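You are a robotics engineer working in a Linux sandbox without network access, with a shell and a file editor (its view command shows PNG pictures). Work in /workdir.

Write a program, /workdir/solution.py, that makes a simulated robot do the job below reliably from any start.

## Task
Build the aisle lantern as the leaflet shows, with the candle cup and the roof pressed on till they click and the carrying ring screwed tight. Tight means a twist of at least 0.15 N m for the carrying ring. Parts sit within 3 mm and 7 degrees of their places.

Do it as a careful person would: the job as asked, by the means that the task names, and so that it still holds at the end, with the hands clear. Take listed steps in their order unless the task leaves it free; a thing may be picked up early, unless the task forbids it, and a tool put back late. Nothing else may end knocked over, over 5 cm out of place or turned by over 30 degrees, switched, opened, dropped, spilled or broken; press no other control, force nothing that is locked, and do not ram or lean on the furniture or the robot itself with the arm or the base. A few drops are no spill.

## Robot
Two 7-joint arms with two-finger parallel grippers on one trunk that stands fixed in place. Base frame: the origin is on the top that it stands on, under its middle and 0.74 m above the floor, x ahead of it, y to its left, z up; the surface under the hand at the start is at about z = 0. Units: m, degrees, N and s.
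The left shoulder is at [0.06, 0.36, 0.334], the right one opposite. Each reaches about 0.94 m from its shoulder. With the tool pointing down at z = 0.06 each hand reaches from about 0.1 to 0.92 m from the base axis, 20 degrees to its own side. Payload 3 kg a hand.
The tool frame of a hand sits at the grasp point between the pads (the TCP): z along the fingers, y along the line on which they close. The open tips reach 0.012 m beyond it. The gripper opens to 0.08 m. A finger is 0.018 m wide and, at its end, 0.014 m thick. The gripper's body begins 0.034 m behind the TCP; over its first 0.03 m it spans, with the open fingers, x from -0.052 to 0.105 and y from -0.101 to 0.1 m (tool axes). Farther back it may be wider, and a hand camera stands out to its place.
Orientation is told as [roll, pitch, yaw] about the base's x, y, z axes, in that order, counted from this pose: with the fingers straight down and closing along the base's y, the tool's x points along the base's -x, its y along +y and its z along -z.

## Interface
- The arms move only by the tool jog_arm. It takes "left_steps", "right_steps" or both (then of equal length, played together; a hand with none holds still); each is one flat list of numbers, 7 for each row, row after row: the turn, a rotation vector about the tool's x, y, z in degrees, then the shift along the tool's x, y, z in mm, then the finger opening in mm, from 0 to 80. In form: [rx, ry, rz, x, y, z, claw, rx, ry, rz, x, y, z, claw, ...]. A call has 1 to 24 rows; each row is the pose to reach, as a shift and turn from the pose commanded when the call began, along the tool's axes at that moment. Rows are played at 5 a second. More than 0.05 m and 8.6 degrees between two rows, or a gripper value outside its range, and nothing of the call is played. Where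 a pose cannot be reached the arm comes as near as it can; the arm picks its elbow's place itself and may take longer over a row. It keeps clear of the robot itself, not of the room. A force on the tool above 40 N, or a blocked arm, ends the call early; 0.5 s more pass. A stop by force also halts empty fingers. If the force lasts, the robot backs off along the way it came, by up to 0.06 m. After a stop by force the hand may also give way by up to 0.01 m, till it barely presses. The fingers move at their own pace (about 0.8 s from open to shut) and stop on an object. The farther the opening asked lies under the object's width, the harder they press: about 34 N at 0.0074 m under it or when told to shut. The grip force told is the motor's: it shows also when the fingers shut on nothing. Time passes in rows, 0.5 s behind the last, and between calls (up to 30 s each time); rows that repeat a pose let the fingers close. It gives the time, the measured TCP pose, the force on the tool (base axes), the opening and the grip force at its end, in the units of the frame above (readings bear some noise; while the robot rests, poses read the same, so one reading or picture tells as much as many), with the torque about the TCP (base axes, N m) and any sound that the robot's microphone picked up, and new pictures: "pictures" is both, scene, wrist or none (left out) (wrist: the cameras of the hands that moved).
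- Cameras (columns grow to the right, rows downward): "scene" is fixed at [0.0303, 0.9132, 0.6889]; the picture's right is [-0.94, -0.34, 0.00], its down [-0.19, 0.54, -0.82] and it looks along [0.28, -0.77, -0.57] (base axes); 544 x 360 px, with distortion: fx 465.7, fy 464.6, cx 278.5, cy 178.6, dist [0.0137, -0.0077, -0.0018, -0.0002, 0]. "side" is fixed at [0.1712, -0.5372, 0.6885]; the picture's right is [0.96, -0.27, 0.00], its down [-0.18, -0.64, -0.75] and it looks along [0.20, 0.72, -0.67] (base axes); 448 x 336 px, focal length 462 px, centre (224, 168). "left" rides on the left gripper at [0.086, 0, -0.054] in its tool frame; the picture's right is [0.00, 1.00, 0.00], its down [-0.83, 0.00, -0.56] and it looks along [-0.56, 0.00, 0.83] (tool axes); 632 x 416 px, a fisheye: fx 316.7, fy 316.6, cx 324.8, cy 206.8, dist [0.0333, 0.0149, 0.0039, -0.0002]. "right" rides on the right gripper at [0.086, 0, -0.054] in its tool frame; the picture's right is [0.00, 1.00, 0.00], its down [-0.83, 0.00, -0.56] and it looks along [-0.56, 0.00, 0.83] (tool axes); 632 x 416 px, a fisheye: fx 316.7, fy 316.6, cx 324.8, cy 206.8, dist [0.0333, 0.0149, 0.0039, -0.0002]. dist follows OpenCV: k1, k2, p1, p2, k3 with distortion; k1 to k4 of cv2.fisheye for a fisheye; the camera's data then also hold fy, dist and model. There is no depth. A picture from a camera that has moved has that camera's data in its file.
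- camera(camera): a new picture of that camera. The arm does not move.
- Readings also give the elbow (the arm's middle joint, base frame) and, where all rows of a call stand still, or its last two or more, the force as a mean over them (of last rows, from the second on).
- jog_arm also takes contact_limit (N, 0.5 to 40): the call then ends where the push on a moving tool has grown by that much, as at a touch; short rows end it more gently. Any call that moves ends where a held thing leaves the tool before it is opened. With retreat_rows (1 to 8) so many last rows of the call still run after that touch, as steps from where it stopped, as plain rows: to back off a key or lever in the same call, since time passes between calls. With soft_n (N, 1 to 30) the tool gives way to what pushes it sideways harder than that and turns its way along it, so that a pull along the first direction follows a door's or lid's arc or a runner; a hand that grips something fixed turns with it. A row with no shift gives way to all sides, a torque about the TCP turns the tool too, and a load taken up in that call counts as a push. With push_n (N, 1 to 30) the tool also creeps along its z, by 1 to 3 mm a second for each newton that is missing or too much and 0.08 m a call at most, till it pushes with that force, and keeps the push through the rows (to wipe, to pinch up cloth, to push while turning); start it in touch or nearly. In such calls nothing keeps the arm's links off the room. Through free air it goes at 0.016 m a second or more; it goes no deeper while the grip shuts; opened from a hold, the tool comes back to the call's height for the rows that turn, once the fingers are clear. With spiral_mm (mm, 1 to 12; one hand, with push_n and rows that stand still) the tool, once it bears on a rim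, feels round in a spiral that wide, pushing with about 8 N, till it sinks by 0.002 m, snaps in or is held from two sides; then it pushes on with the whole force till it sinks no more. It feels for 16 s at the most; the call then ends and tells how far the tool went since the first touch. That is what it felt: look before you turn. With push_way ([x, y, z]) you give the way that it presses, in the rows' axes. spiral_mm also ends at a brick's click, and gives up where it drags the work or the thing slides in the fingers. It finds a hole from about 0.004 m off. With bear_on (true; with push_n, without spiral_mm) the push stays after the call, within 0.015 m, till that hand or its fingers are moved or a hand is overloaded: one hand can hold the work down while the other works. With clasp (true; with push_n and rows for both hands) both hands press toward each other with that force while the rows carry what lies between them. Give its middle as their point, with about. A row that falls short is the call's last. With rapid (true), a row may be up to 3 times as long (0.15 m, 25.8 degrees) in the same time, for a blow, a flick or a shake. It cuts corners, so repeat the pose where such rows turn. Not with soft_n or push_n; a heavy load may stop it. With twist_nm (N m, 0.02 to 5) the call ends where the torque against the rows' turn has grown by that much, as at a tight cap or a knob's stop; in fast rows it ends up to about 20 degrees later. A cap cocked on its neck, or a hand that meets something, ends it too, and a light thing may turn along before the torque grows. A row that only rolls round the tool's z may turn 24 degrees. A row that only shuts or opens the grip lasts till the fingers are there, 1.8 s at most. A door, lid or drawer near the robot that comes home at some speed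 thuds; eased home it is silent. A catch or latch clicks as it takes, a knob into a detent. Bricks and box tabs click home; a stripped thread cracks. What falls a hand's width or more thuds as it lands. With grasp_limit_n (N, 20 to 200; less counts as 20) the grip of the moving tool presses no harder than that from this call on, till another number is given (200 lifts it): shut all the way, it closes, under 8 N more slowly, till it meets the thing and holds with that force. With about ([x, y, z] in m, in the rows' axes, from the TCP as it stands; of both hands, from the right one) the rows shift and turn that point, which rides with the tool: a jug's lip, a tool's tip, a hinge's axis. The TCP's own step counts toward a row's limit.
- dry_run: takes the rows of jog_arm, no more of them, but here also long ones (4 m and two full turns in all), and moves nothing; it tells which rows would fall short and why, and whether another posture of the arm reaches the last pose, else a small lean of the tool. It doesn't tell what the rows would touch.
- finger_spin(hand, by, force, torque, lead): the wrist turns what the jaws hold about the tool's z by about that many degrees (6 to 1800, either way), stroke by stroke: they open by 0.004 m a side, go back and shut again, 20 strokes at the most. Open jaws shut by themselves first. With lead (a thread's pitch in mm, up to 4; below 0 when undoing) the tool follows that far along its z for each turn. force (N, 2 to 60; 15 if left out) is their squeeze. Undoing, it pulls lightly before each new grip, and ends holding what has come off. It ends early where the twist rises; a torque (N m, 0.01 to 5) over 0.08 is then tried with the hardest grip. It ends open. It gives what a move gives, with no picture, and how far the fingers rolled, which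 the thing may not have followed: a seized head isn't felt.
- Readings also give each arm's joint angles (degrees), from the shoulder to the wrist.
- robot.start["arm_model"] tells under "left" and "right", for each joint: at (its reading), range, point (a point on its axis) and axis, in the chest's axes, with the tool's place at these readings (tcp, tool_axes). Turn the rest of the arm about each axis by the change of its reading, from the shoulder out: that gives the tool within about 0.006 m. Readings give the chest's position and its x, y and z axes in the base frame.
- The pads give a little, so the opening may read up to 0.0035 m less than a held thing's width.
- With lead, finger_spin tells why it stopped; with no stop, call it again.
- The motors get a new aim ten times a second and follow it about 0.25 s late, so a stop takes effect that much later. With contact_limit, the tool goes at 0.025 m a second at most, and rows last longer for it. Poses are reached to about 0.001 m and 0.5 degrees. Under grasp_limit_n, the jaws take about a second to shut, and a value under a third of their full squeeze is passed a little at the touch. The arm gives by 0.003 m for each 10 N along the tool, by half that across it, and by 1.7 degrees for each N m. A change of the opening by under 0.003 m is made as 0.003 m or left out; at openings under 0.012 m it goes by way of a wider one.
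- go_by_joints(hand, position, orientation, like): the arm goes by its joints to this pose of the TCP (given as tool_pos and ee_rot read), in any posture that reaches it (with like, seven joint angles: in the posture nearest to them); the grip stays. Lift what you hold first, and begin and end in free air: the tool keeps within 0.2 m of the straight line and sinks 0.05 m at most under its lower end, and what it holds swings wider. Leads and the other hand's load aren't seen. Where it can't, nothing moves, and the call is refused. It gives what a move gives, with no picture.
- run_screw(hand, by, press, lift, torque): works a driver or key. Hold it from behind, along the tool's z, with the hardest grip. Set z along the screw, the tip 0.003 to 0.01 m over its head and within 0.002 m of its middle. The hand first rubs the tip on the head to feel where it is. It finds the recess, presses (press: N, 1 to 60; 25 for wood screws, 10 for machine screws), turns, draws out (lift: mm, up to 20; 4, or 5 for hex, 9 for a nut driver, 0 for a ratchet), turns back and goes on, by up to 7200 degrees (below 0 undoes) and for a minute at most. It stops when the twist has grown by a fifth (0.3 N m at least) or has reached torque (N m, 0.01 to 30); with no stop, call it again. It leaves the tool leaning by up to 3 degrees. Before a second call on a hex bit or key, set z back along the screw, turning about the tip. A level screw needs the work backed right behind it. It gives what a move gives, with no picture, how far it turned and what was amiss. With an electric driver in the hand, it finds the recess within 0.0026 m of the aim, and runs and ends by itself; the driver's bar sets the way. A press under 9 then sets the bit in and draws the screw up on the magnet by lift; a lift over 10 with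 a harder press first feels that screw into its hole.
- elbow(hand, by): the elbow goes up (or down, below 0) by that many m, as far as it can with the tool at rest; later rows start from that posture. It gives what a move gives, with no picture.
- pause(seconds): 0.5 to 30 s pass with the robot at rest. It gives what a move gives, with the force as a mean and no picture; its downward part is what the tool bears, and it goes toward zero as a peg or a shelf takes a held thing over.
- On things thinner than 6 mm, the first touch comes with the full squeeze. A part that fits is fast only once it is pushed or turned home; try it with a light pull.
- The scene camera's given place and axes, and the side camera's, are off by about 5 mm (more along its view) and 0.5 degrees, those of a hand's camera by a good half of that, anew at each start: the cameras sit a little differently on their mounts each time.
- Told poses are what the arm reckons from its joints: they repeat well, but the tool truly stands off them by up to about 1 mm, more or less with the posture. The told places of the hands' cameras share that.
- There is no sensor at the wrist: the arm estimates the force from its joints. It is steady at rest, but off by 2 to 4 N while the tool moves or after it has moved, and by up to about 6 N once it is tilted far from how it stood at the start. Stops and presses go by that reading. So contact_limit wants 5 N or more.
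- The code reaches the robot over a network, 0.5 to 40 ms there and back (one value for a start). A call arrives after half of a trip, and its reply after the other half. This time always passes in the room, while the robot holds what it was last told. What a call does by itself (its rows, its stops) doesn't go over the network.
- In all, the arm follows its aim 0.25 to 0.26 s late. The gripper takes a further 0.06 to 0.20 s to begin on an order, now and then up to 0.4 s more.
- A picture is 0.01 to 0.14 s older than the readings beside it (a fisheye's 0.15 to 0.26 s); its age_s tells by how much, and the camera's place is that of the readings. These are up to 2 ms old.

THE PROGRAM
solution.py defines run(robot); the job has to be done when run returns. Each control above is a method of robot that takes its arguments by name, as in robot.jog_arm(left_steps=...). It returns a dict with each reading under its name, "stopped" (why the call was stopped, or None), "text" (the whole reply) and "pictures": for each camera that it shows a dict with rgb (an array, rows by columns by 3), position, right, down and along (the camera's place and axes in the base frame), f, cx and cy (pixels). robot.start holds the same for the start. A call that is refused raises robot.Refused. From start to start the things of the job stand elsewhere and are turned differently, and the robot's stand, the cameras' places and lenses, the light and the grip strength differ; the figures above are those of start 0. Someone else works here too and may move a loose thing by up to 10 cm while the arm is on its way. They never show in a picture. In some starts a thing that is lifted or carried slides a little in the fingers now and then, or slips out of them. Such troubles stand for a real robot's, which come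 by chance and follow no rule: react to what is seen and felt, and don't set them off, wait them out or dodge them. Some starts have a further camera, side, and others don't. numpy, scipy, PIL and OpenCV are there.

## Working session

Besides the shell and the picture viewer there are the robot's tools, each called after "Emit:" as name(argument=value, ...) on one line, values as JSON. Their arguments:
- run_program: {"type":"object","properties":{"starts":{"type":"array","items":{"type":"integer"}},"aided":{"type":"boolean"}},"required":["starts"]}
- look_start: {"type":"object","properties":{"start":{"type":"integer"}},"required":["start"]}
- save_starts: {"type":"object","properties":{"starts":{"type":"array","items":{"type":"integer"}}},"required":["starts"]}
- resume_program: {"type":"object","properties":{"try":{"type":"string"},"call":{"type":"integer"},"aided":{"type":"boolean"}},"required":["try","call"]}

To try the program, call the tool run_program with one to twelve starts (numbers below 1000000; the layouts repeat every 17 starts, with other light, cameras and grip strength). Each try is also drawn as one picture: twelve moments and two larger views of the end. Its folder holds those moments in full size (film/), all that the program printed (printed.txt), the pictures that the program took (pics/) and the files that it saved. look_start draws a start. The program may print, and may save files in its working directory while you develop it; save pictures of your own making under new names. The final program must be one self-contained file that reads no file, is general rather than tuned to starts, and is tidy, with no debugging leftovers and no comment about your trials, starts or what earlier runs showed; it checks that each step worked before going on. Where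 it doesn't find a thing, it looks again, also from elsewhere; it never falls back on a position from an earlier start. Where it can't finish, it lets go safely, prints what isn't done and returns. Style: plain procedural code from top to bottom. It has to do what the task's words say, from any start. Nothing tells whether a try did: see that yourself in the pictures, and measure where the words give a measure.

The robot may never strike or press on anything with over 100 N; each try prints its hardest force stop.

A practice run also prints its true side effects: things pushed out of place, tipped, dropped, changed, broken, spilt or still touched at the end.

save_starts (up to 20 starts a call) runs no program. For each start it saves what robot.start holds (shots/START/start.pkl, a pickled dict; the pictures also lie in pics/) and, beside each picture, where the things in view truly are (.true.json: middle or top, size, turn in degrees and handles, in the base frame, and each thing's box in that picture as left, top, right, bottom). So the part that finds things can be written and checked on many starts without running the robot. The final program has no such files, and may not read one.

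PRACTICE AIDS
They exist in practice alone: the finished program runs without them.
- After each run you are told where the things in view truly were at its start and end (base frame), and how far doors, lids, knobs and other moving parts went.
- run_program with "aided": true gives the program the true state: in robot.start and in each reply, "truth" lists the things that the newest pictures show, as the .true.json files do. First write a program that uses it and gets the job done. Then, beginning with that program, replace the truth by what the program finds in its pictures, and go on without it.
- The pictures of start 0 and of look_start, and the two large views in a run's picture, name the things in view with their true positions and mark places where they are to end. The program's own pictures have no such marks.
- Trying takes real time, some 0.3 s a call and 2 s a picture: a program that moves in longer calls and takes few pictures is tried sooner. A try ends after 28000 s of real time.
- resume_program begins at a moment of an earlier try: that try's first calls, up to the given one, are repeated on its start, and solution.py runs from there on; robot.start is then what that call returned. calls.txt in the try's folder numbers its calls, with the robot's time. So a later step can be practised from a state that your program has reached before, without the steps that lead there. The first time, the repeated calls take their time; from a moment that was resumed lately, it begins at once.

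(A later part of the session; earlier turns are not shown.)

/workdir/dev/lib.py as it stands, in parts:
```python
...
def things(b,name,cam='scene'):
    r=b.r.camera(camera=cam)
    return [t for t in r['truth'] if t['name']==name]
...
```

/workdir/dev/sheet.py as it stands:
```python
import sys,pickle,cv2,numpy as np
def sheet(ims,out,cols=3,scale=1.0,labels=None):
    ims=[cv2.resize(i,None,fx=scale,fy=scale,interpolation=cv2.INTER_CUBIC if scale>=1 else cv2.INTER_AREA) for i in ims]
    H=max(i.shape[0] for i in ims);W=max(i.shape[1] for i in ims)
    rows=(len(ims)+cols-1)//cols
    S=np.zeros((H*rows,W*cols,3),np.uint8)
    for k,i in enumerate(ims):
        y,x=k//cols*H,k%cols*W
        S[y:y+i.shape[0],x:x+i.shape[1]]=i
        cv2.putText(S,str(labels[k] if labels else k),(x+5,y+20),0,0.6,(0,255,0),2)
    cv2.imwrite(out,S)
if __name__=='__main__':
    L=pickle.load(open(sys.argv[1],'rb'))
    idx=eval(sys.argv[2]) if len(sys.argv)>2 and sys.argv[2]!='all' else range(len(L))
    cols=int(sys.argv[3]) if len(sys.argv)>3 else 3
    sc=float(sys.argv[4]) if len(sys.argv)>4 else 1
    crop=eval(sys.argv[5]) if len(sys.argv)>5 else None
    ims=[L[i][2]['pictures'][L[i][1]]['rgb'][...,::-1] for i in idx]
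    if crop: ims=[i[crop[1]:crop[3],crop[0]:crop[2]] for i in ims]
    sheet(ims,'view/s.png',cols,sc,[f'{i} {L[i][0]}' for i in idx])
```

View /workdir/view/s.png

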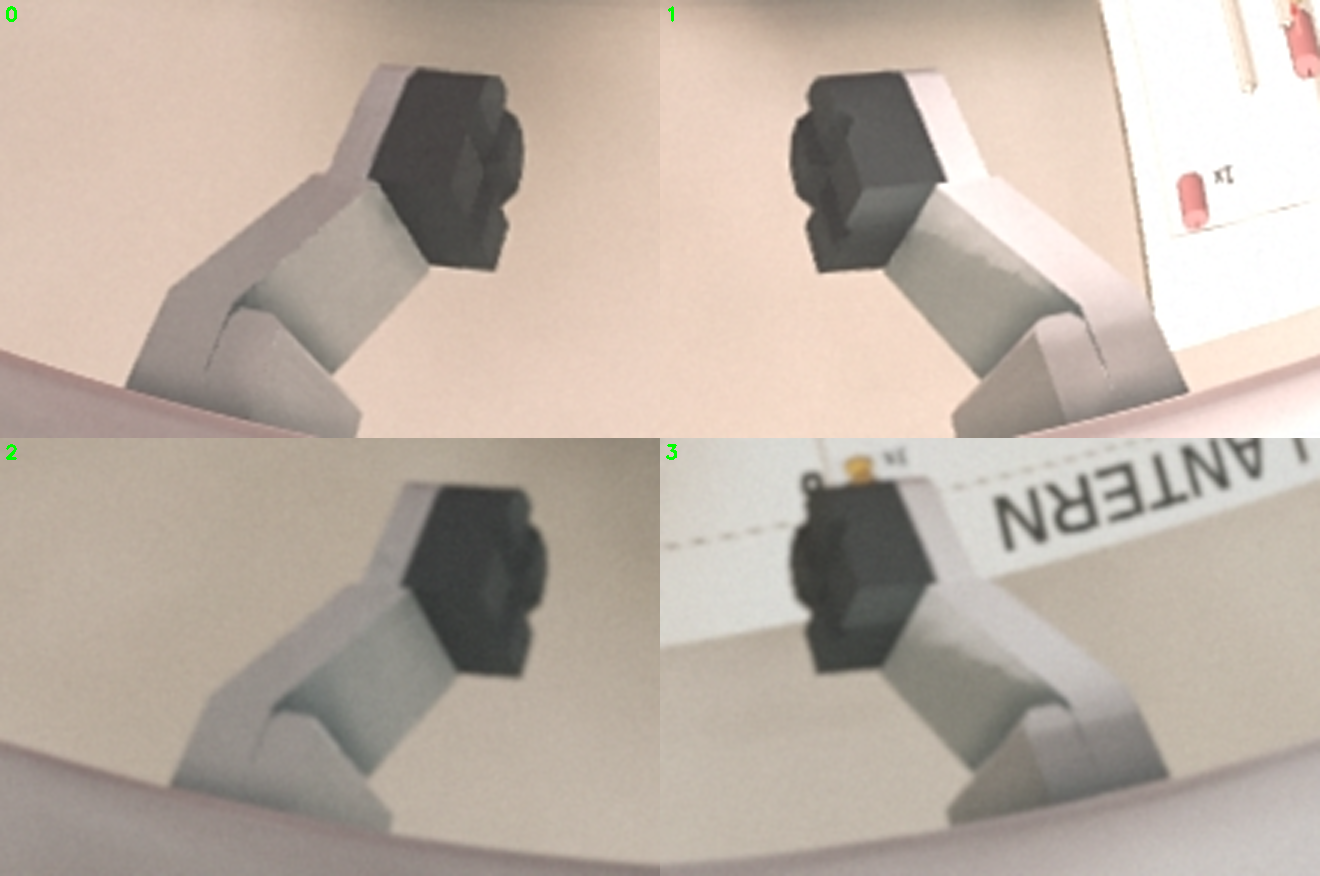

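```bash
mkdir -p /workdir/src; cd /workdir; cat > src/p1_basics.py <<'E'
"""Builds the aisle lantern: cup, candle, four panes, roof, hood and carrying ring.

Lengths are in metres and angles in degrees unless a name says otherwise. A pose is a 4x4 matrix.
"""
import itertools
from types import SimpleNamespace

import cv2
import numpy as np
from scipy import ndimage
from scipy.spatial import ConvexHull
from scipy.spatial.distance import cdist
from scipy.spatial.transform import Rotation

HANDS = ("left", "right")
OTHER = {"left": "right", "right": "left"}


class Trouble(Exception):
    """A step did not work out."""


# ---------------------------------------------------------------- poses


def shift(x=0.0, y=0.0, z=0.0):
    pose = np.eye(4)
    pose[:3, 3] = x, y, z
    return pose


def turn(axes, angles):
    pose = np.eye(4)
    pose[:3, :3] = Rotation.from_euler(axes, angles, degrees=True).as_matrix()
    return pose


def inverse(pose):
    return np.linalg.inv(pose)


def carried(pose, points):
    return points @ pose[:3, :3].T + pose[:3, 3]


def nudged(pose, step):
    """The pose shifted and turned (radians) along its own axes."""
    change = shift(*step[:3])
    change[:3, :3] = Rotation.from_rotvec(step[3:]).as_matrix()
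    return pose @ change


def difference(pose, other):
    """The step with which nudged() takes one pose to the other."""
    change = inverse(pose) @ other
    return np.r_[change[:3, 3], Rotation.from_matrix(change[:3, :3]).as_rotvec()]


def distance(pose, other):
    return np.linalg.norm(pose[:3, 3] - other[:3, 3])


def heading(vector):
    return np.degrees(np.arctan2(vector[1], vector[0]))


def lean(pose):
    """The angle between a pose's z and the vertical."""
    return np.degrees(np.arccos(np.clip(pose[2, 2], -1, 1)))


def unit(vectors):
    return vectors / (np.linalg.norm(vectors, axis=-1, keepdims=True) + 1e-15)


DOWN = turn("y", 180)
E
cat > src/p2_shapes.py <<'E'


# ---------------------------------------------------------------- shapes of the things
# A shape is a set of surfaces, each a grid of corners: rows follow a profile from the bottom up,
# columns go round it. Every thing has its origin in the middle of its foot.


def lathe(profile, sides=36):
    """The surface that a profile of (radius, height) in mm sweeps round z."""
    radius, height = np.array(profile, float).T[:, :, None] / 1000
    angle = (np.arange(sides) + 0.5) * 2 * np.pi / sides
    radius = radius / np.cos(np.pi / 4 if sides == 4 else 0)
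    return np.dstack([radius * np.cos(angle), radius * np.sin(angle), height + 0 * angle])


def box(x0, x1, y0, y1, z0, z1):
    """A box between these bounds in mm."""
    grid = lathe([(0, z0), (1, z0), (1, z1), (0, z1)], 4) * [(x1 - x0) / 2, (y1 - y0) / 2, 1]
    return grid + np.array([x0 + x1, y0 + y1, 0]) / 2000


def edge_samples(starts, ends, normals, other_normals, spacing):
    """Rows of place, direction and the normals of both faces, spread along edges."""
    lengths = np.linalg.norm(ends - starts, axis=1)
    real = (lengths > 1e-5) & (np.sum(normals * other_normals, axis=1) < 0.9999)
    counts = np.where(real, np.maximum(1, np.round(lengths / spacing)), 0).astype(int)
    index = np.repeat(np.arange(len(counts)), counts)
    part = (np.arange(len(index)) - (np.cumsum(counts) - counts)[index] + 0.5) / counts[index]
    along = (ends - starts)[index]
    return np.hstack([starts[index] + part[:, None] * along, unit(along), normals[index], other_normals[index]])


def face_samples(quads, normals, spacing):
    """Rows of place and normal, spread over faces."""
    rows = []
    for (a, b, c, d), normal in zip(quads, normals):
        counts = [int(np.linalg.norm(side) / spacing) + 1 for side in ((b - a + c - d) / 2, d - a)]
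        u, v = (w.reshape(-1, 1) for w in np.meshgrid(*[(np.arange(n) + 0.5) / n for n in counts]))
        places = (1 - v) * (a + u * (b - a)) + v * (d + u * (c - d))
        rows.append(np.hstack([places, np.tile(normal, (len(places), 1))]))
    return np.vstack(rows)


def shape(surfaces, spacing=0.002):
    """Edges, faces and an outer shell of points for a list of (paint, grid)."""
    edges, faces, paints, all_quads, all_normals = [], [], [], [], []
    for paint, grid in surfaces:
        beside = np.roll(grid, -1, axis=1)
        quads = np.stack([grid[:-1], beside[:-1], beside[1:], grid[1:]], axis=2)
        normals = unit(np.cross(quads[:, :, 2] - quads[:, :, 0], quads[:, :, 3] - quads[:, :, 1]))
        for group in ((grid[1:-1], beside[1:-1], normals[:-1], normals[1:]),
                      (grid[:-1], grid[1:], np.roll(normals, 1, axis=1), normals)):
            edges.append(edge_samples(*(a.reshape(-1, 3) for a in group), spacing))
        all_quads.append(quads.reshape(-1, 4, 3))
        all_normals.append(normals.reshape(-1, 3))
        faces.append(face_samples(all_quads[-1], all_normals[-1], 4 * spacing))
        paints += [paint] * len(faces[-1])
    edges, faces = np.vstack(edges), np.vstack(faces)
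    points = np.vstack([edges[:, :3], faces[:, :3]])
    shell = points[np.unique(np.floor(points / (3 * spacing)), axis=0, return_index=True)[1]]
    return SimpleNamespace(edges=edges, faces=faces, paints=np.array(paints), shell=shell,
                           quads=np.vstack(all_quads), normals=np.vstack(all_normals),
                           low=points.min(axis=0), high=points.max(axis=0))


def four_times(grids):
    return [carried(turn("z", angle), grid) for angle in (0, 90, 180, 270) for grid in grids]


def torus(radius, tube, height):
    angles = np.radians(np.arange(-180, 181, 30))
    profile = np.c_[radius + tube * np.cos(angles), tube * np.sin(angles)]
    return carried(shift(z=height / 1000) @ turn("x", 90), lathe(profile, 32))


SHAPES = {
    "frame": shape(
        [("white", lathe([(0, 0), (67, 0), (67, 8), (63, 8), (63, 18), (0, 18)], 4)),
         ("brass", lathe([(5, 18), (5, 26), (0, 26)], 16))]
        + [("white", grid) for grid in four_times([box(44.5, 58.5, 44.5, 58.5, 18, 143)])]),
    "cup": shape([("brass", lathe([(0, 0), (18, 0), (18, 4), (9, 10), (9, 22), (22.5, 28), (22.5, 48), (19.3, 48),
                                   (19.3, 33), (0, 33)]))]),
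    "candle": shape([("pink", lathe([(0, 0), (18, 0), (18, 46), (0, 46)]))]),
    "block": shape([("wood", box(-96, 96, -40, 40, 0, 32))]),
    "pane": shape([("brass", box(-48.5, 48.5, -1.5, 1.5, 0, 5)), ("brass", box(-48.5, 48.5, -1.5, 1.5, 118, 123)),
                   ("brass", box(-48.5, -43.5, -1.5, 1.5, 0, 123)), ("brass", box(43.5, 48.5, -1.5, 1.5, 0, 123))]),
    "roof": shape([("white", lathe([(0, 0), (63, 0), (63, 12), (18, 50), (18, 68), (0, 68)], 4)),
                   ("brass", lathe([(4, 68), (4, 92), (0, 92)], 16))]),
    "hood": shape([("brass", lathe([(4.5, 0), (27, 0), (27, 7), (10, 12), (4.5, 12), (4.5, 0)]))]),
    "ring": shape([("brass", lathe([(0, 10), (4.5, 10), (4.5, 0), (14, 0), (14, 12), (5, 20), (0, 20)])),
                   ("brass", torus(15.5, 3, 36.5))]),
    "leaflet": shape([("white", np.array([[(x, 0, 0.1)] * 4 if end else
                                          [(x, 0.0965, 0), (x, 0.001, 0.265), (x, -0.001, 0.265), (x, -0.0965, 0)]
                                          for x, end in ((-0.21, 1), (-0.21, 0), (0.21, 0), (0.21, 1))]))], 0.004),
}


def kind_of(name):
    return name.split()[0]
E
cat > src/p4_arms.py <<'E'


# ---------------------------------------------------------------- the arms and the room around them

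# Boxes in the tool frame (mm): body, its thicker back, rear box, camera, flange and the knob on it.
HAND_BOXES = np.array([(-23, 23, -102, 102, -70, -34), (-32, 32, -102, 102, -126, -70), (-52, -23, -18, 18, -79, -41),
                       (23, 105, -16, 16, -92, -38), (-44, 44, -44, 44, -160, -100),
                       (-72, -20, -72, 72, -160, -100)]) / 1000
POLE = np.array([(0, 0, z, 0.06 if z < 0.2 else 0.04) for z in np.arange(0, 0.9, 0.03)])


def read_arm(start, hand):
    """The arm's joints in the base frame, and balls (link, place, radius) that cover its links."""
    model = start["arm_model"][hand]
    chest, axes = np.array(start["chest position"]), np.array(start["chest axes"])
    points, directions = np.array(model["point"]) @ axes + chest, unit(np.array(model["axis"]) @ axes)
    tool = np.eye(4)
    tool[:3, :3] = Rotation.from_matrix((np.array(model["tool_axes"]) @ axes).T).as_matrix()
    tool[:3, 3] = np.array(model["tcp"]) @ axes + chest
    shoulder, upper, elbow, wrist = points[1], points[2], points[3], points[5]
    forearm = directions[4] * np.sign(directions[4] @ (wrist - elbow))
    balls = [(0, (*shoulder[:2], z), 0.075) for z in (0.02, 0.08, 0.14, 0.2, 0.26)]
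    balls += [(0, (shoulder[0] - 0.07, shoulder[1], 0.04), 0.1)]
    balls += [(1, shoulder + side * 0.06 * directions[1], 0.072) for side in (-1, 0, 1)]
    balls += [(2, shoulder + part * (upper - shoulder), 0.068) for part in (0.25, 0.5, 0.75)]
    balls += [(3, elbow + side * 0.05 * directions[3], 0.066) for side in (-1, 1)]
    balls += [(4, wrist - back * forearm, 0.062) for back in (0.36, 0.29, 0.22)]
    balls += [(5, wrist - back * forearm + out * directions[5], radius)
              for back, out, radius in ((0.15, 0.06, 0.045), (0.08, 0.075, 0.045), (0, 0.075, 0.056), (0, 0, 0.056))]
    balls += [(6, carried(tool, np.array([0, 0, -back])), 0.052) for back in (0.18, 0.24)]
    balls += [(7, carried(tool, np.array(place)), radius) for place, radius in (
        ((0, 0, -0.11), 0.065), ((0, 0.065, -0.08), 0.055), ((0, -0.065, -0.08), 0.055), ((0.075, 0, -0.065), 0.04),
        ((0, 0.025, -0.015), 0.035), ((0, -0.025, -0.015), 0.035))]
    links, places, radii = (np.array(column) for column in zip(*balls))
    low, high = np.array(model["range"], float).T
    return SimpleNamespace(at=np.array(model["at"]), low=low, high=high, points=points, axes=directions, tool=tool,
                           links=links, places=places, radii=radii)


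def link_motions(arm, postures):
    """How each link has moved from where the arm's model shows it: postures x 8 x 4 x 4."""
    turns = np.radians(postures - arm.at)[:, :, None] * arm.axes
    steps = np.tile(np.eye(4), (len(postures), 8, 1, 1))
    steps[:, 1:, :3, :3] = Rotation.from_rotvec(turns.reshape(-1, 3)).as_matrix().reshape(-1, 7, 3, 3)
    steps[:, 1:, :3, 3] = arm.points - np.einsum("njab,jb->nja", steps[:, 1:, :3, :3], arm.points)
    for link in range(2, 8):
        steps[:, link] = steps[:, link - 1] @ steps[:, link]
    return steps


def tool_poses(arm, postures):
    return link_motions(arm, postures)[:, 7] @ arm.tool


def ball_places(arm, motions):
    return np.einsum("nkab,kb->nka", motions[:, arm.links, :3, :3], arm.places) + motions[:, arm.links, :3, 3]


def solve(arm, poses, postures):
    """Postures that reach the poses, found from the given ones, and whether they do."""
    for _ in range(40):
        motions = link_motions(arm, postures)
        tools = motions[:, 7] @ arm.tool
        spin = Rotation.from_matrix(poses[:, :3, :3] @ tools[:, :3, :3].transpose(0, 2, 1)).as_rotvec()
        error = np.hstack([poses[:, :3, 3] - tools[:, :3, 3], 0.3 * spin])
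        size = np.linalg.norm(error, axis=1)
        if size.max() < 1e-4:
            break
        axes = np.einsum("njab,jb->nja", motions[:, :7, :3, :3], arm.axes)
        points = np.einsum("njab,jb->nja", motions[:, :7, :3, :3], arm.points) + motions[:, :7, :3, 3]
        effect = np.dstack([np.cross(axes, tools[:, None, :3, 3] - points), 0.3 * axes])
        error *= np.minimum(1, 0.1 / (size + 1e-9))[:, None]
        free = np.ones(postures.shape + (1,))
        for _ in range(2):
            gain = np.linalg.solve((effect * free).transpose(0, 2, 1) @ effect + 4e-4 * np.eye(6), error[:, :, None])
            wanted = postures + np.degrees(effect * free @ gain)[:, :, 0]
            free[(wanted < arm.low + 3) | (wanted > arm.high - 3)] = 1e-3
        postures = np.clip(wanted, arm.low + 3, arm.high - 3)
    return postures, size < 1e-3


def plain_postures(arm, poses, swing=0):
    """Rough postures for the poses: the elbow up or swung aside, the wrist not flipped."""
    wrists = poses[:, :3, 3] - 0.21 * poses[:, :3, 2] - arm.points[1]
    side = np.sign(arm.axes[0, 2])
    far = np.clip((np.hypot(wrists[:, 0], wrists[:, 1]) - 0.3) / 0.45, 0, 1)[:, None]
    postures = (1 - far) * np.array([0, 0, 0, 155, 0, 25, 0]) + far * np.array([0, 50, 0, 65, 0, 65, 0])
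    postures[:, 0] = side * (heading(wrists.T) - swing)
    postures[:, 2] = side * swing
    rest = tool_poses(arm, postures)[:, :3, :3].transpose(0, 2, 1) @ poses[:, :3, :3]
    roll = np.degrees(np.arctan2(rest[:, 1, 0] - rest[:, 0, 1], rest[:, 0, 0] + rest[:, 1, 1]))
    middle = (arm.low[6] + arm.high[6]) / 2
    postures[:, 6] = (roll * np.sign(arm.axes[6] @ arm.tool[:3, 2]) - middle + 180) % 360 - 180 + middle
    return np.clip(postures, arm.low + 3, arm.high - 3)


def strain(arm, postures):
    """Grows as joints come near their limits, the elbow straightens or the wrist twists."""
    room = np.minimum(postures - arm.low, arm.high - postures)
    return (np.sum(np.maximum(0, 1 - room / [20, 20, 20, 14, 20, 20, 25]) ** 2, axis=-1)
            + np.maximum(0, (48 - postures[..., 3]) / 20) ** 2 + (postures[..., 4] / 120) ** 2)


def tool_of(job, hand):
    return shift(*job.now[hand + "_tool_pos"]) @ turn("xyz", job.now[hand + "_ee_rot"]) @ DOWN


def posture_of(job, hand):
    return np.array(job.now[hand + "_joint angles"])


def load_box(name, in_tool):
    """The box in the tool frame that a held thing fills."""
    points = carried(in_tool, SHAPES[kind_of(name)].shell)
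    return np.column_stack([points.min(axis=0), points.max(axis=0)]).ravel()


def surroundings(job, hand, skip=(), other_posture=None):
    """Balls (x, y, z, radius) for the things, the pole and the other arm, which counts from its elbow on
    only where its posture is given."""
    held = [load[0] for load in job.held.values()]
    shells = [carried(pose, SHAPES[kind_of(name)].shell) for name, pose in job.things.items()
              if name not in held and name not in skip]
    other = job.arms[OTHER[hand]]
    posture = posture_of(job, OTHER[hand]) if other_posture is None else other_posture
    balls = np.column_stack([ball_places(other, link_motions(other, posture[None]))[0], other.radii + 0.01])
    if other_posture is None:
        balls = balls[other.links <= 1]
    return np.vstack([np.column_stack([shell, np.zeros(len(shell))]) for shell in shells] + [POLE, balls])


def clearance(job, hand, postures, around, opening=0.08, load=None):
    """For each posture, the least gap between the arm, with what it holds, and everything else."""
    arm = job.arms[hand]
    half = opening / 2
    fingers = [(-0.01, 0.01, side * half, side * (half + width), back, front) for side in (-1, 1)
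               for width, back, front in ((0.015, -0.01, 0.012), (0.028, -0.034, -0.01))]
    boxes = np.vstack([HAND_BOXES, fingers] + ([] if load is None else [load])).reshape(-1, 3, 2)
    middles, halves = boxes.mean(axis=2), np.abs(np.diff(boxes, axis=2)[:, :, 0]) / 2
    signs = np.array(list(itertools.product((-1, 1), repeat=3)))
    corners = (middles[:, None] + halves[:, None] * signs).reshape(-1, 3)
    motions = link_motions(arm, postures)
    outer, inner = (arm.links >= 3) & (arm.links <= 6), arm.links <= 2
    gaps = []
    for tool, balls in zip(motions[:, 7] @ arm.tool, ball_places(arm, motions)):
        own = np.column_stack([balls[inner], arm.radii[inner]])
        points = np.vstack([around, own])
        local = (points[:, :3] - tool[:3, 3]) @ tool[:3, :3]
        near = np.all(np.abs(local) < 0.2 + points[:, 3:], axis=1)
        beyond = np.maximum(np.abs(local[near, None] - middles) - halves, 0)
        placed = carried(tool, corners)
        gaps.append(min(
            np.min(np.linalg.norm(beyond, axis=2) - points[near, 3:], initial=0.1),
            np.min(cdist(balls[outer], around[:, :3]) - around[:, 3] - arm.radii[outer, None]),
            np.min(cdist(balls[arm.links == 6], own[:, :3]) - own[:, 3] - arm.radii[arm.links == 6, None]),
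            np.min(job.wall[3] - balls[outer] @ job.wall[:3] - arm.radii[outer]),
            np.min(job.wall[3] - placed @ job.wall[:3]),
            np.min(balls[outer, 2] - arm.radii[outer]), np.min(placed[:8 * len(HAND_BOXES), 2])))
    return np.array(gaps)


# ---------------------------------------------------------------- moving


def jog(job, hand, rows, **options):
    """Plays rows of (step, opening), with steps as difference() gives them."""
    flat = [float(value) for step, opening in rows
            for value in (*np.degrees(step[3:]), *(step[:3] * 1000), opening * 1000)]
    job.now = job.robot.jog_arm(**{hand + "_steps": flat}, **options)
    job.opening[hand] = rows[-1][1]
    check_loads(job)
    return job.now


def check_loads(job):
    """Raises Slip if a hand has lost what it held."""
    for hand, (name, _, width) in list(job.held.items()):
        if job.opening[hand] == 0 and job.now[hand + "_grip_width"] < min(width / 2, width - 0.0015):
            del job.held[hand]
            raise Slip(f"the {name} slipped out of the fingers")


class Slip(Trouble):
    """A thing left the fingers."""


def move(job, hand, pose, speed=0.2, **options):
    """Takes the tool to a pose in a straight line. Returns False if it was stopped on the way."""
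    while True:
        step = difference(tool_of(job, hand), pose)
        count = int(np.ceil(max(np.linalg.norm(step[:3]) * 5 / speed, np.degrees(np.linalg.norm(step[3:])) / 8, 1)))
        parts = np.minimum(np.arange(1, count + 2) / count, 1)[:24]
        jog(job, hand, [(step * part, job.opening[hand]) for part in parts], **options)
        left = np.linalg.norm(difference(tool_of(job, hand), pose))
        if job.now["stopped"] or parts[-1] == 1 or left > 0.98 * np.linalg.norm(step):
            return not job.now["stopped"]


def move_freely(job, hand, pose, speed=0.2):
    """A straight move through free air that has to arrive."""
    for _ in range(3):
        if not move(job, hand, pose, speed):
            raise Trouble(f"the {hand} hand met something on its way")
        error = difference(tool_of(job, hand), pose)
        if np.linalg.norm(error[:3]) < 0.003 and np.linalg.norm(error[3:]) < 0.02:
            return
    raise Trouble(f"the {hand} hand fell short of its aim")


def set_opening(job, hand, opening, **options):
    jog(job, hand, [(np.zeros(6), opening)], **options)


def swing(job, hand, posture, pose=None):
    """Goes by the joints to a posture, in stretches short enough to keep near the straight line."""
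    arm = job.arms[hand]
    first = posture_of(job, hand)
    count = int(np.max(np.abs(posture - first) / [45, 45, 60, 60, 90, 90, 360])) + 1
    for stretch in range(1, count + 1):
        like = first + (posture - first) * stretch / count
        aim = pose if stretch == count and pose is not None else tool_poses(arm, like[None])[0]
        angles = Rotation.from_matrix((aim @ DOWN)[:3, :3]).as_euler("xyz", degrees=True)
        try:
            job.now = job.robot.go_by_joints(hand=hand, position=aim[:3, 3].tolist(), orientation=angles.tolist(),
                                             like=like.tolist())
        except job.robot.Refused as refusal:
            raise Trouble(f"the {hand} arm has no way there: {refusal}") from None
        check_loads(job)
        if job.now["stopped"]:
            raise Trouble(f"the {hand} arm was stopped on its way")


def find_way(job, hand, goal):
    """Postures to pass through so that the arm keeps clear of everything, or None."""
    arm = job.arms[hand]
    ends = np.array([posture_of(job, hand), goal])
    around = surroundings(job, hand, other_posture=posture_of(job, OTHER[hand]))
    load = load_box(*job.held[hand][:2]) if hand in job.held else None
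    opening = job.now[hand + "_grip_width"]
    lifted = np.array([shift(z=rise) @ pose for rise in (0.06, 0.14, 0.24) for pose in tool_poses(arm, ends)])
    above, reached = solve(arm, lifted, np.tile(ends, (3, 1)))
    folded = [np.r_[end[0] + end[2], bend, 0, elbow, 0, wrist, end[6]] for end in (*ends, ends.mean(axis=0))
              for bend, elbow, wrist in ((-25, 135, 70), (-30, 110, 100), (-20, 70, 130))]
    stops = np.vstack([ends, above[reached], folded])
    end_gaps = clearance(job, hand, ends, around, opening, load)
    lengths = cdist(stops * [1, 1, 1, 0.8, 0.4, 0.4, 0.2], stops * [1, 1, 1, 0.8, 0.4, 0.4, 0.2]) + 10
    ways = [(0, *middle, 1) for count in (0, 1, 2) for middle in itertools.permutations(range(2, len(stops)), count)]
    ways.sort(key=lambda way: sum(lengths[a, b] for a, b in zip(way, way[1:])))
    gaps = {}
    for wanted in (0.05, 0.025, 0.01):
        for way in ways:
            for a, b in zip(way, way[1:]):
                if (a, b) not in gaps:
                    path = np.linspace(stops[a], stops[b], int(lengths[a, b] / 3) + 2)
                    travelled = cdist(tool_poses(arm, path)[:, :3, 3], tool_poses(arm, ends)[:, :3, 3])
                    allowed = np.min(end_gaps - 0.004 + 0.15 * travelled, axis=1)
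                    gaps[a, b] = clearance(job, hand, path, around, opening, load), allowed
                if np.any(gaps[a, b][0] < np.minimum(wanted, gaps[a, b][1])):
                    break
            else:
                return stops[list(way[1:])]
    return None


def parked(job, hand):
    """A posture with the arm folded up above its shoulder, as far from the wall and the middle as may be."""
    arm = job.arms[hand]
    outward = np.sign(arm.points[0, 1])
    postures = np.array([(np.sign(arm.axes[0, 2]) * outward * angle, -22, 0, 78, 0, 120, posture_of(job, hand)[6])
                         for angle in range(30, -61, -15)], float)
    gaps = clearance(job, hand, postures, surroundings(job, hand))
    return postures[np.argmax(np.minimum(gaps, 0.06))]


def park(job, hand):
    goal = parked(job, hand)
    if np.max(np.abs(goal - posture_of(job, hand))) > 10:
        way = find_way(job, hand, goal)
        if way is None:
            raise Trouble(f"the {hand} arm cannot get out of the way")
        for posture in way:
            swing(job, hand, posture)


def travel(job, hand, pose, posture, alone=True):
    """Takes the tool to a pose in that posture, with the other arm parked first unless both are needed."""
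    if alone:
        park(job, OTHER[hand])
    way = find_way(job, hand, posture)
    if way is None:
        raise Trouble(f"no clear way for the {hand} arm")
    for stop in way[:-1]:
        swing(job, hand, stop)
    swing(job, hand, way[-1], pose)
E
cat > dev/build.py <<'E'
import glob,sys
src=''.join(open(f).read() for f in sorted(glob.glob('/workdir/src/p[0-9]*.py')))
open('/workdir/dev/sol.py','w').write(src)
if len(sys.argv)>1 and sys.argv[1]=='final': open('/workdir/solution.py','w').write(src)
print(len(src.splitlines()),'lines')
E
cat > dev/truth.py <<'E'
import json,glob,pickle,numpy as np
import sol
from sol import *
NAMES={'lantern frame':'frame','votive candle':'candle','lantern pane':'pane','chimney hood':'hood','candle cup':'cup','lantern roof':'roof','carrying ring':'ring','leaflet':'leaflet','pane block':'block'}
def true_pose(t):
    k=NAMES[t['name']]; c=t['centre']
    if k=='ring' and t['tilt']>20:
        R=turn('z',t['yaw'])@turn('x',t['tilt'])
        return shift(*c)@R@shift(z=-0.0275)
    return shift(c[0],c[1],c[2]-t['size'][2]/2 if k!='leaflet' else 0)@turn('z',t['yaw'])
def true_things(ts):
    out={}; n=0
    for t in ts:
        if t['name'] not in NAMES: continue
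        k=NAMES[t['name']]
        if k=='pane': n+=1; k=f'pane {n}'
        out[k]=true_pose(t)
    return out
def layout(s):
    best={}; panes=[]
    for f in sorted(glob.glob(f'/workdir/shots/{s%17}/pics/*.true.json')):
        for t in json.load(open(f))['things']:
            if t['name']=='lantern pane':
                if not any(p['centre']==t['centre'] for p in panes): panes.append(t)
            else: best[t['name']]=t
    return true_things(list(best.values())+panes)
def fake_job(s):
    st=pickle.load(open(f'/workdir/shots/{s}/start.pkl','rb'))
    job=SimpleNamespace(robot=None,now=st,arms={h:read_arm(st,h) for h in HANDS},things=layout(s),held={},opening={h:0.08 for h in HANDS},wall=np.array([1,0,0,0.75]))
    return job
E
python3 dev/build.py; cd dev; python3 - <<'E'
import time; t=time.time()
from truth import *
print('import',time.time()-t)
for k,v in SHAPES.items(): print(k,len(v.edges),len(v.faces),len(v.shell),len(v.quads))
job=fake_job(0)
for h in HANDS:
    arm=job.arms[h]
    for z in (0.02,0.13,0.27):
        rs=np.arange(0.2,0.86,0.03)
        poses=np.array([shift(0.06+r*np.cos(0.3),arm.points[0,1]+r*np.sin(0.3),z)@turn('z',40)@DOWN for r in rs])
        for sw in (0,50):
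            t=time.time(); q,ok=solve(arm,poses,plain_postures(arm,poses,sw))
            print(h,z,sw,' '.join('%.1f'%s if o else ' - ' for s,o in zip(strain(arm,q),ok)),'%.2f'%(time.time()-t))
    print(np.round(q[::4]))
    print('park',parked(job,h),tool_poses(arm,parked(job,h)[None])[0].round(2))
    t=time.time(); print(clearance(job,h,q,surroundings(job,h)).round(3),time.time()-t)
    t=time.time(); print(find_way(job,h,parked(job,h)),time.time()-t)
E
```

```text
469 lines
import 0.5800371170043945
frame 2372 1772 1405 100
cup 1872 684 304 324
candle 972 432 192 108
block 608 1336 976 12
pane 948 648 252 48
roof 1064 1124 952 52
hood 900 360 172 180
ring 1752 744 168 600
leaflet 798 1858 1773 12
left 0.02 0  -  1.5 0.8  -  0.2 0.0 0.0 0.0 0.0 0.0 0.0 0.0 0.0 0.0 0.0 0.0 0.0 0.0 0.0 0.0 1.2  -  0.01
left 0.02 50 1.3 1.0 0.7 0.4 0.2 0.2 0.1 0.1 0.1 0.1 0.1 0.1 0.1 0.1 0.1 0.1 0.1 0.1 0.0 0.0 1.3  -  0.01
left 0.13 0  -   -   -  0.9 0.6 0.1 0.0 0.0 0.0 0.0 0.0 0.0 0.0 0.0 0.0 0.0 0.0 0.0 0.0 0.0 0.1  -  0.01
left 0.13 50  -   -   -  0.8 0.5 0.1 0.0 0.0 0.0 0.0 0.0 0.0 0.0 0.0 0.0 0.0 0.0 0.0 0.0 0.0 0.1  -  0.01
left 0.27 0  -  1.0  -  0.3 0.1 0.0 0.0 0.0 0.0 0.0 0.0 0.0 0.0 0.0 0.0 0.0 0.0 0.0 0.0 0.0  -   -  0.01
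left 0.27 50  -  1.4 0.5 0.2 0.1 0.1 0.1 0.1 0.0 0.0 0.0 0.0 0.0 0.0 0.0 0.0 0.0 0.0 0.0 0.0  -   -  0.01
[[ 38. -96. -48. 171. -48. 103.  72.]
 [ 28. -51. -45. 161. -38.  65.  53.]
 [ 39. -24. -55. 143. -24.  54.  41.]
 [ 30.   9. -49. 121.   8.  54.  17.]
 [ 14.  32. -38.  91.  21.  65.  11.]
 [-13.  65. -17.  27.  15.  89.  20.]]Traceback (most recent call last):
  File "<stdin>", line 15, in <module>
  File "/workdir/dev/sol.py", line 446, in parked
    gaps = clearance(job, hand, postures, surroundings(job, hand))
  File "/workdir/dev/sol.py", line 320, in clearance
    for tool, balls in zip(motions[:, 7] @ arm.tool, ball_places(arm, motions)):
                                                     ~~~~~~~~~~~^^^^^^^^^^^^^^
  File "/workdir/dev/sol.py", line 231, in ball_places
    return np.einsum("nkab,kb->nka", motions[:, arm.links, :3, :3], arm.places) + motions[:, arm.links, :3, 3]
           ~~~~~~~~~~~~~~~~~~~~~~~~~~~~~~~~~~~~~~~~~~~~~~~~~~~~~~~~~~~~~~~~~~~~~^~~~~~~~~~~~~~~~~~~~~~~~~~~~~~
ValueError: operands could not be broadcast together with shapes (7,29,3) (29,7,3) 
```

```bash
cd /workdir; python3 - <<'E'
import re
s=open('src/p4_arms.py').read()
s=s.replace('''    return np.einsum("nkab,kb->nka", motions[:, arm.links, :3, :3], arm.places) + motions[:, arm.links, :3, 3]
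''','''    motions = motions[:, arm.links]
    return np.einsum("nkab,kb->nka", motions[..., :3, :3], arm.places) + motions[..., :3, 3]
''')
open('src/p4_arms.py','w').write(s)
E
cat > src/p3_vision.py <<'E'


# ---------------------------------------------------------------- pictures


def read_view(picture, correction=None):
    """A picture with its camera's pose and lens. The correction acts along the camera's own axes."""
    camera = shift(*picture["position"])
    axes = np.column_stack([picture["right"], picture["down"], picture["along"]])
    camera[:3, :3] = Rotation.from_matrix(axes).as_matrix()
    rgb = np.ascontiguousarray(picture["rgb"][:, :, :3])
    return SimpleNamespace(
        camera=camera if correction is None else camera @ correction, rgb=rgb,
        lab=cv2.cvtColor(cv2.GaussianBlur(rgb.astype(np.float32) / 255, (0, 0), 0.7), cv2.COLOR_RGB2Lab),
        focal=np.array([picture["f"], picture.get("fy", picture["f"])]), centre=np.array([picture["cx"], picture["cy"]]),
        fisheye=picture.get("model") == "fisheye", dist=np.array(picture.get("dist", np.zeros(5)), float))


def pixels_of(view, points):
    """Where points of the base frame appear in a picture."""
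    x, y, z = np.moveaxis((points - view.camera[:3, 3]) @ view.camera[:3, :3], -1, 0)
    off = np.hypot(x, y) + 1e-12
    k = view.dist
    if view.fisheye:
        angle = np.minimum(np.arctan2(off, z), 1.6)
        square = angle * angle
        radius = angle * (1 + square * (k[0] + square * (k[1] + square * (k[2] + square * k[3]))))
    else:
        slope = np.minimum(off / np.maximum(z, 1e-6), 1.5)
        radius = slope * (1 + slope ** 2 * (k[0] + slope ** 2 * k[1]))
    return np.stack([x, y], axis=-1) * (radius / off)[..., None] * view.focal + view.centre


def inside(view, pixels, margin=2):
    height, width = view.rgb.shape[:2]
    return np.all((pixels >= margin) & (pixels <= [width - 1 - margin, height - 1 - margin]), axis=-1)


def sampled(image, pixels):
    """The image's values at pixels of any array shape."""
    flat = pixels.reshape(-1, 2).astype(np.float32)
    padded = np.pad(flat, ((0, 1024 - len(flat) % 1024), (0, 0))).reshape(-1, 1024, 2)
    values = cv2.remap(image, padded, None, cv2.INTER_LINEAR, borderMode=cv2.BORDER_REPLICATE)
    return values.reshape(-1, *image.shape[2:])[:len(flat)].reshape(*pixels.shape[:-1], *image.shape[2:])


def table_colour(lab):
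    hue = np.degrees(np.arctan2(lab[..., 2], lab[..., 1]))
    return (np.hypot(lab[..., 1], lab[..., 2]) > 0.22 * (lab[..., 0] + 16)) & (hue > -15) & (hue < 36)


def find_wall(views):
    """The plane (normal, offset) over the table's far edge, and the corners of the table as seen."""
    ground = np.dstack(np.meshgrid(np.arange(-0.3, 1.2, 0.005), np.arange(-1, 1.2, 0.005), [0.0]))
    seen = np.zeros(ground.shape[:2], bool)
    for view in views:
        pixels = pixels_of(view, ground)
        steep = np.linalg.norm(ground - view.camera[:3, 3], axis=2) < 3 * view.camera[2, 3]
        seen |= ndimage.binary_opening(table_colour(sampled(view.lab, pixels)) & inside(view, pixels) & steep,
                                       iterations=3)
    labels = ndimage.label(seen)[0]
    table = ground[labels == np.argmax(np.bincount(labels[seen]))]
    normals = np.array([turn("z", angle)[:3, 0] for angle in np.arange(-65, 30, 0.5)])
    offsets = np.percentile(table @ normals.T, 99.8, axis=0)
    best = np.argmax(np.sum(table @ normals.T > offsets - 0.02, axis=0))
    return np.r_[normals[best], offsets[best] + 0.003], table
E
python3 dev/build.py; cd dev; python3 - <<'E'
import time
from truth import *
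from sheet import sheet
ims=[]
for s in range(17):
    job=fake_job(s)
    views=[read_view(p) for p in job.now['pictures'].values()]
    w,table=find_wall(views)
    print(s,round(heading(w),1),w[3].round(3),'leaflet back',(carried(job.things['leaflet'],SHAPES['leaflet'].shell)@w[:3]).max().round(3),'hands',[round(float((carried(tool_of(job,h),np.array([[-0.052,0,0],[-0.03,-0.1,0]]))@w[:3]).max()),2) for h in HANDS])
    im=np.zeros((300,440,3),np.uint8)
    P=lambda p:(int((1.2-p[1])*200),int((1.2-p[0])*200))
    im[np.clip(((1.2-table[:,0])*200).round().astype(int),0,299),np.clip(((1.2-table[:,1])*200).round().astype(int),0,439)]=(60,60,160)
    c=w[:3]*w[3]; t=np.array([-w[1],w[0],0])
    cv2.line(im,P(c-t),P(c+t),(0,255,255))
    for n,T in job.things.items(): cv2.circle(im,P(T[:3,3]),2,(255,255,255),-1)
    for y in(.36,-.36): cv2.circle(im,P((.06,y)),15,(255,255,0))
    ims.append(im)
sheet(ims,'../view/s.png',5,0.6)
print([ (k,p.get('model')) for k,p in job.now['pictures'].items()])
job=fake_job(0)
for h in HANDS:
    arm=job.arms[h]
    print('park',parked(job,h),tool_poses(arm,parked(job,h)[None])[0].round(2))
    t=time.time(); print(find_way(job,h,parked(job,h)),time.time()-t)
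E
```

```text
536 lines
0 0.5 0.769 leaflet back 0.727 hands [0.52, 0.59]
1 -0.5 0.773 leaflet back 0.735 hands [0.68, 0.64]
2 -1.5 0.722 leaflet back 0.681 hands [0.62, 0.63]
3 -1.0 0.778 leaflet back 0.729 hands [0.73, 0.47]
4 0.5 0.768 leaflet back 0.744 hands [0.62, 0.56]
5 0.5 0.773 leaflet back 0.704 hands [0.5, 0.74]
6 0.0 0.708 leaflet back 0.704 hands [0.46, 0.53]
7 0.5 0.771 leaflet back 0.749 hands [0.58, 0.61]
8 -1.0 0.771 leaflet back 0.738 hands [0.68, 0.66]
9 0.5 0.774 leaflet back 0.658 hands [0.43, 0.63]
10 -44.0 0.57 leaflet back 0.525 hands [0.07, 0.48]
11 1.0 0.763 leaflet back 0.719 hands [0.64, 0.61]
12 0.5 0.765 leaflet back 0.752 hands [0.56, 0.62]
13 0.5 0.778 leaflet back 0.728 hands [0.5, 0.65]
14 -45.0 0.576 leaflet back 0.529 hands [0.15, 0.56]
15 1.0 0.766 leaflet back 0.748 hands [0.59, 0.6]
16 -44.5 0.573 leaflet back 0.455 hands [0.14, 0.47]
[('scene', 'radial'), ('right', 'fisheye'), ('left', 'fisheye'), ('side', None)]
park [-30.  -22.    0.   78.    0.  120.  -17.7] [[-0.98 -0.21  0.06  0.35]
 [-0.21  0.98  0.03  0.53]
 [-0.07  0.02 -1.    0.74]
 [ 0.    0.    0.    1.  ]]
[[-30.  -22.    0.   78.    0.  120.  -17.7]] 0.03262066841125488
park [-30.  -22.    0.   78.    0.  120.   37.3] [[-0.38  0.92  0.06  0.35]
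 [ 0.92  0.39 -0.03 -0.53]
 [-0.06  0.04 -1.    0.74]
 [ 0.    0.    0.    1.  ]]
[[ 32.13171761   8.2557086    4.77625706 105.87073987  -0.77154644
   65.96231678  37.07719643]
 [-30.         -22.           0.          78.           0.
  120.          37.3       ]] 0.057451486587524414
```

View /workdir/view/s.png

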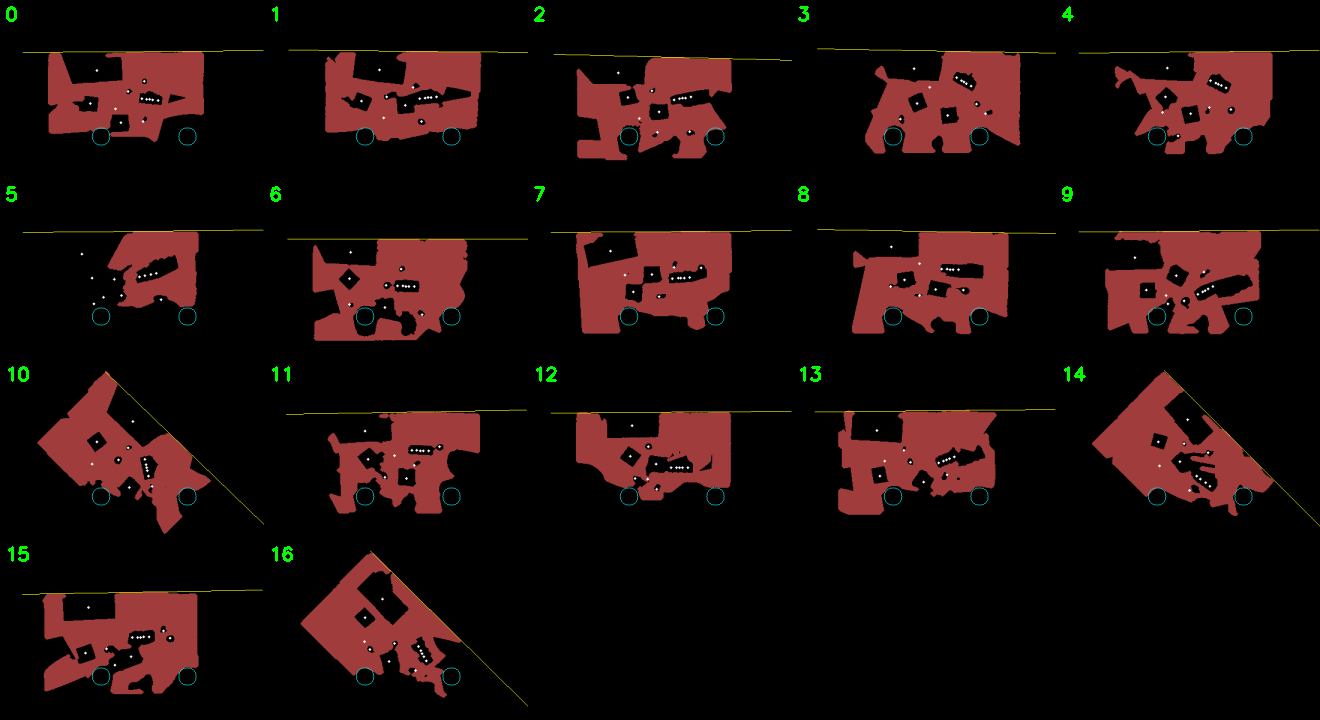

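```bash
cd /workdir; cat >> src/p4_arms.py <<'E'


def postures_for(job, hand, poses):
    """For each pose the least strained posture that reaches it, and that strain (infinite if none does)."""
    arm = job.arms[hand]
    swings = (0, 50, -50)
    postures, reached = solve(arm, np.tile(poses, (len(swings), 1, 1)),
                              np.vstack([plain_postures(arm, poses, angle) for angle in swings]))
    costs = np.where(reached, strain(arm, postures), np.inf).reshape(len(swings), -1) + np.abs(swings)[:, None] / 200
    best = np.argmin(costs, axis=0), np.arange(len(poses))
    return postures.reshape(len(swings), -1, 7)[best], costs[best]


def go_to_view(job, point, span, hands=HANDS, tilts=(0, 17, 34)):
    """Brings a hand's camera to look at a point from that far away, and returns the hand."""
    options = []
    for hand in hands:
        angles = list(itertools.product(tilts, range(0, 360, 30)))
        poses = np.array([shift(*point) @ turn("yz", (-tilt, yaw)) @ turn("xz", (180, 90)) @ shift(z=-span)
                          @ inverse(job.mounts[hand]) for tilt, yaw in angles])
        postures, costs = postures_for(job, hand, poses)
        costs += np.abs(postures - posture_of(job, hand)).mean(axis=1) / 100 + np.array(angles)[:, 0] / 60
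        options += [option for option in zip(costs, itertools.repeat(hand), poses, postures) if np.isfinite(option[0])]
    for _, hand, pose, posture in sorted(options, key=lambda option: option[0]):
        if clearance(job, hand, posture[None], surroundings(job, hand))[0] > 0.04:
            travel(job, hand, pose, posture)
            return hand
    raise Trouble("no place to look from")
E
cat > dev/harness.py <<'E'
import pickle,time,numpy as np
LOG=[]; TAG=['']
class Spy:
    def __init__(s,r,verbose=False):
        s._r=r; s.start=r.start; s.Refused=r.Refused; s.last=r.start; s.v=verbose; s.truth=[]
    def __getattr__(s,n):
        f=getattr(s._r,n)
        def call(**k):
            r=f(**k)
            if 'left_tool_pos' in r: s.last=r
            for c,p in (r.get('pictures') or {}).items():
                LOG.append((TAG[0],c,{**s.last,**r,'pictures':{c:p}}))
                s.truth=r.get('truth') or []
            if n=='go_by_joints' and 'like' in k:
                d=np.array(r[k['hand']+'_joint angles'])-k['like']
                if np.abs(d).max()>4: print('  [posture off]',k['hand'],np.round(k['like']),np.round(d))
            if n=='jog_arm':
                ex=[l[:150] for l in r['text'].split('\n') if l.startswith('heard') or 'out of reach' in l]
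                if ex and s.v: print('  [jog]',r['time_s'],ex)
            return r
        return call
def save(): pickle.dump(LOG,open('log.pkl','wb'))
E
cat > solution.py <<'E'
import sys,os,traceback
sys.path.insert(0,'/workdir/dev')
from truth import *
import harness as H
def run(robot):
    try: main(H.Spy(robot,True))
    except Exception: traceback.print_exc(file=sys.stdout)
    H.save()
def main(robot):
    s=int(os.getcwd().split('start')[-1]); st=robot.start
    job=SimpleNamespace(robot=robot,now=st,arms={h:read_arm(st,h) for h in HANDS},things={},held={},opening={h:0.08 for h in HANDS})
    job.wall=find_wall([read_view(p) for p in st['pictures'].values()])[0]
    job.mounts={h:inverse(tool_of(job,h))@read_view(st['pictures'][h]).camera for h in HANDS}
    def snap(h,tag):
        H.TAG[0]=tag; robot.camera(camera=h)
    for h in HANDS:
        T=tool_of(job,h); move_freely(job,h,shift(z=0.4-T[2,3])@T)
    for h,pts in(('left',[(0.3,0.38),(0.3,0.05)]),('right',[(0.3,-0.28)])):
        for p in pts:
            go_to_view(job,(*p,0),0.48,[h]); snap(h,'survey'); print(h,job.now['time_s'],job.now[h+'_tool_pos'],job.now[h+'_ee_rot'],job.now[h+'_joint angles'])
    job.things=layout(s)
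    if s<4:
        go_to_view(job,(0,0,0.15),0.4,['right'],(60,75)); snap('right','pole'); snap('scene','parked')
    for h in ('right','left'):
        P=job.things['frame'][:3,3]; 
        if h=='left' and np.hypot(P[0]-0.06,P[1]-0.36)<0.3: P=job.things['block'][:3,3]
        poses=np.array([shift(P[0],P[1],0.24)@turn('z',a)@DOWN for a in range(0,360,10)])
        q,c=postures_for(job,h,poses); arm=job.arms[h]
        k=np.argmin(np.abs(q[:,6]-(arm.low[6]+25))+1e3*np.isinf(c))
        travel(job,h,poses[k],q[k])
        for i,o in enumerate((0.08,0.05,0.02,0.003)):
            if i:
                jog(job,h,[(np.r_[0,0,0,0,0,np.radians(22.5*(j+1))*np.sign(arm.axes[6]@arm.tool[:3,2])],o) for j in range(4)]+[(np.r_[0,0,0,0,0,np.pi/2*np.sign(arm.axes[6]@arm.tool[:3,2])],o)]*2)
            snap(h,'calib')
        set_opening(job,h,0.08)
    print('end',job.now['time_s'])
E
python3 dev/build.py; python3 - <<'E'
import sys; sys.path.insert(0,'/workdir/dev')
from truth import *
print((turn("yz", (-34, 0)) @ turn("xz", (180, 90))).round(2))
job=fake_job(0); print((inverse(tool_of(job,'left'))@read_view(job.now['pictures']['left']).camera).round(4))
print(read_view(job.now['pictures']['right']).camera.round(2))
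E
```

```text
564 lines
[[ 0.    0.83  0.56  0.  ]
 [ 1.   -0.   -0.    0.  ]
 [ 0.    0.56 -0.83  0.  ]
 [ 0.    0.    0.    1.  ]]
[[ 6.000e-04 -8.260e-01 -5.637e-01  8.640e-02]
 [ 1.000e+00  6.000e-04  1.000e-04 -6.000e-04]
 [ 3.000e-04 -5.637e-01  8.260e-01 -5.390e-02]
 [ 0.000e+00  0.000e+00  0.000e+00  1.000e+00]]
[[-0.    0.83  0.56  0.46]
 [ 1.    0.    0.   -0.  ]
 [-0.    0.56 -0.83  0.34]
 [ 0.    0.    0.    1.  ]]
```

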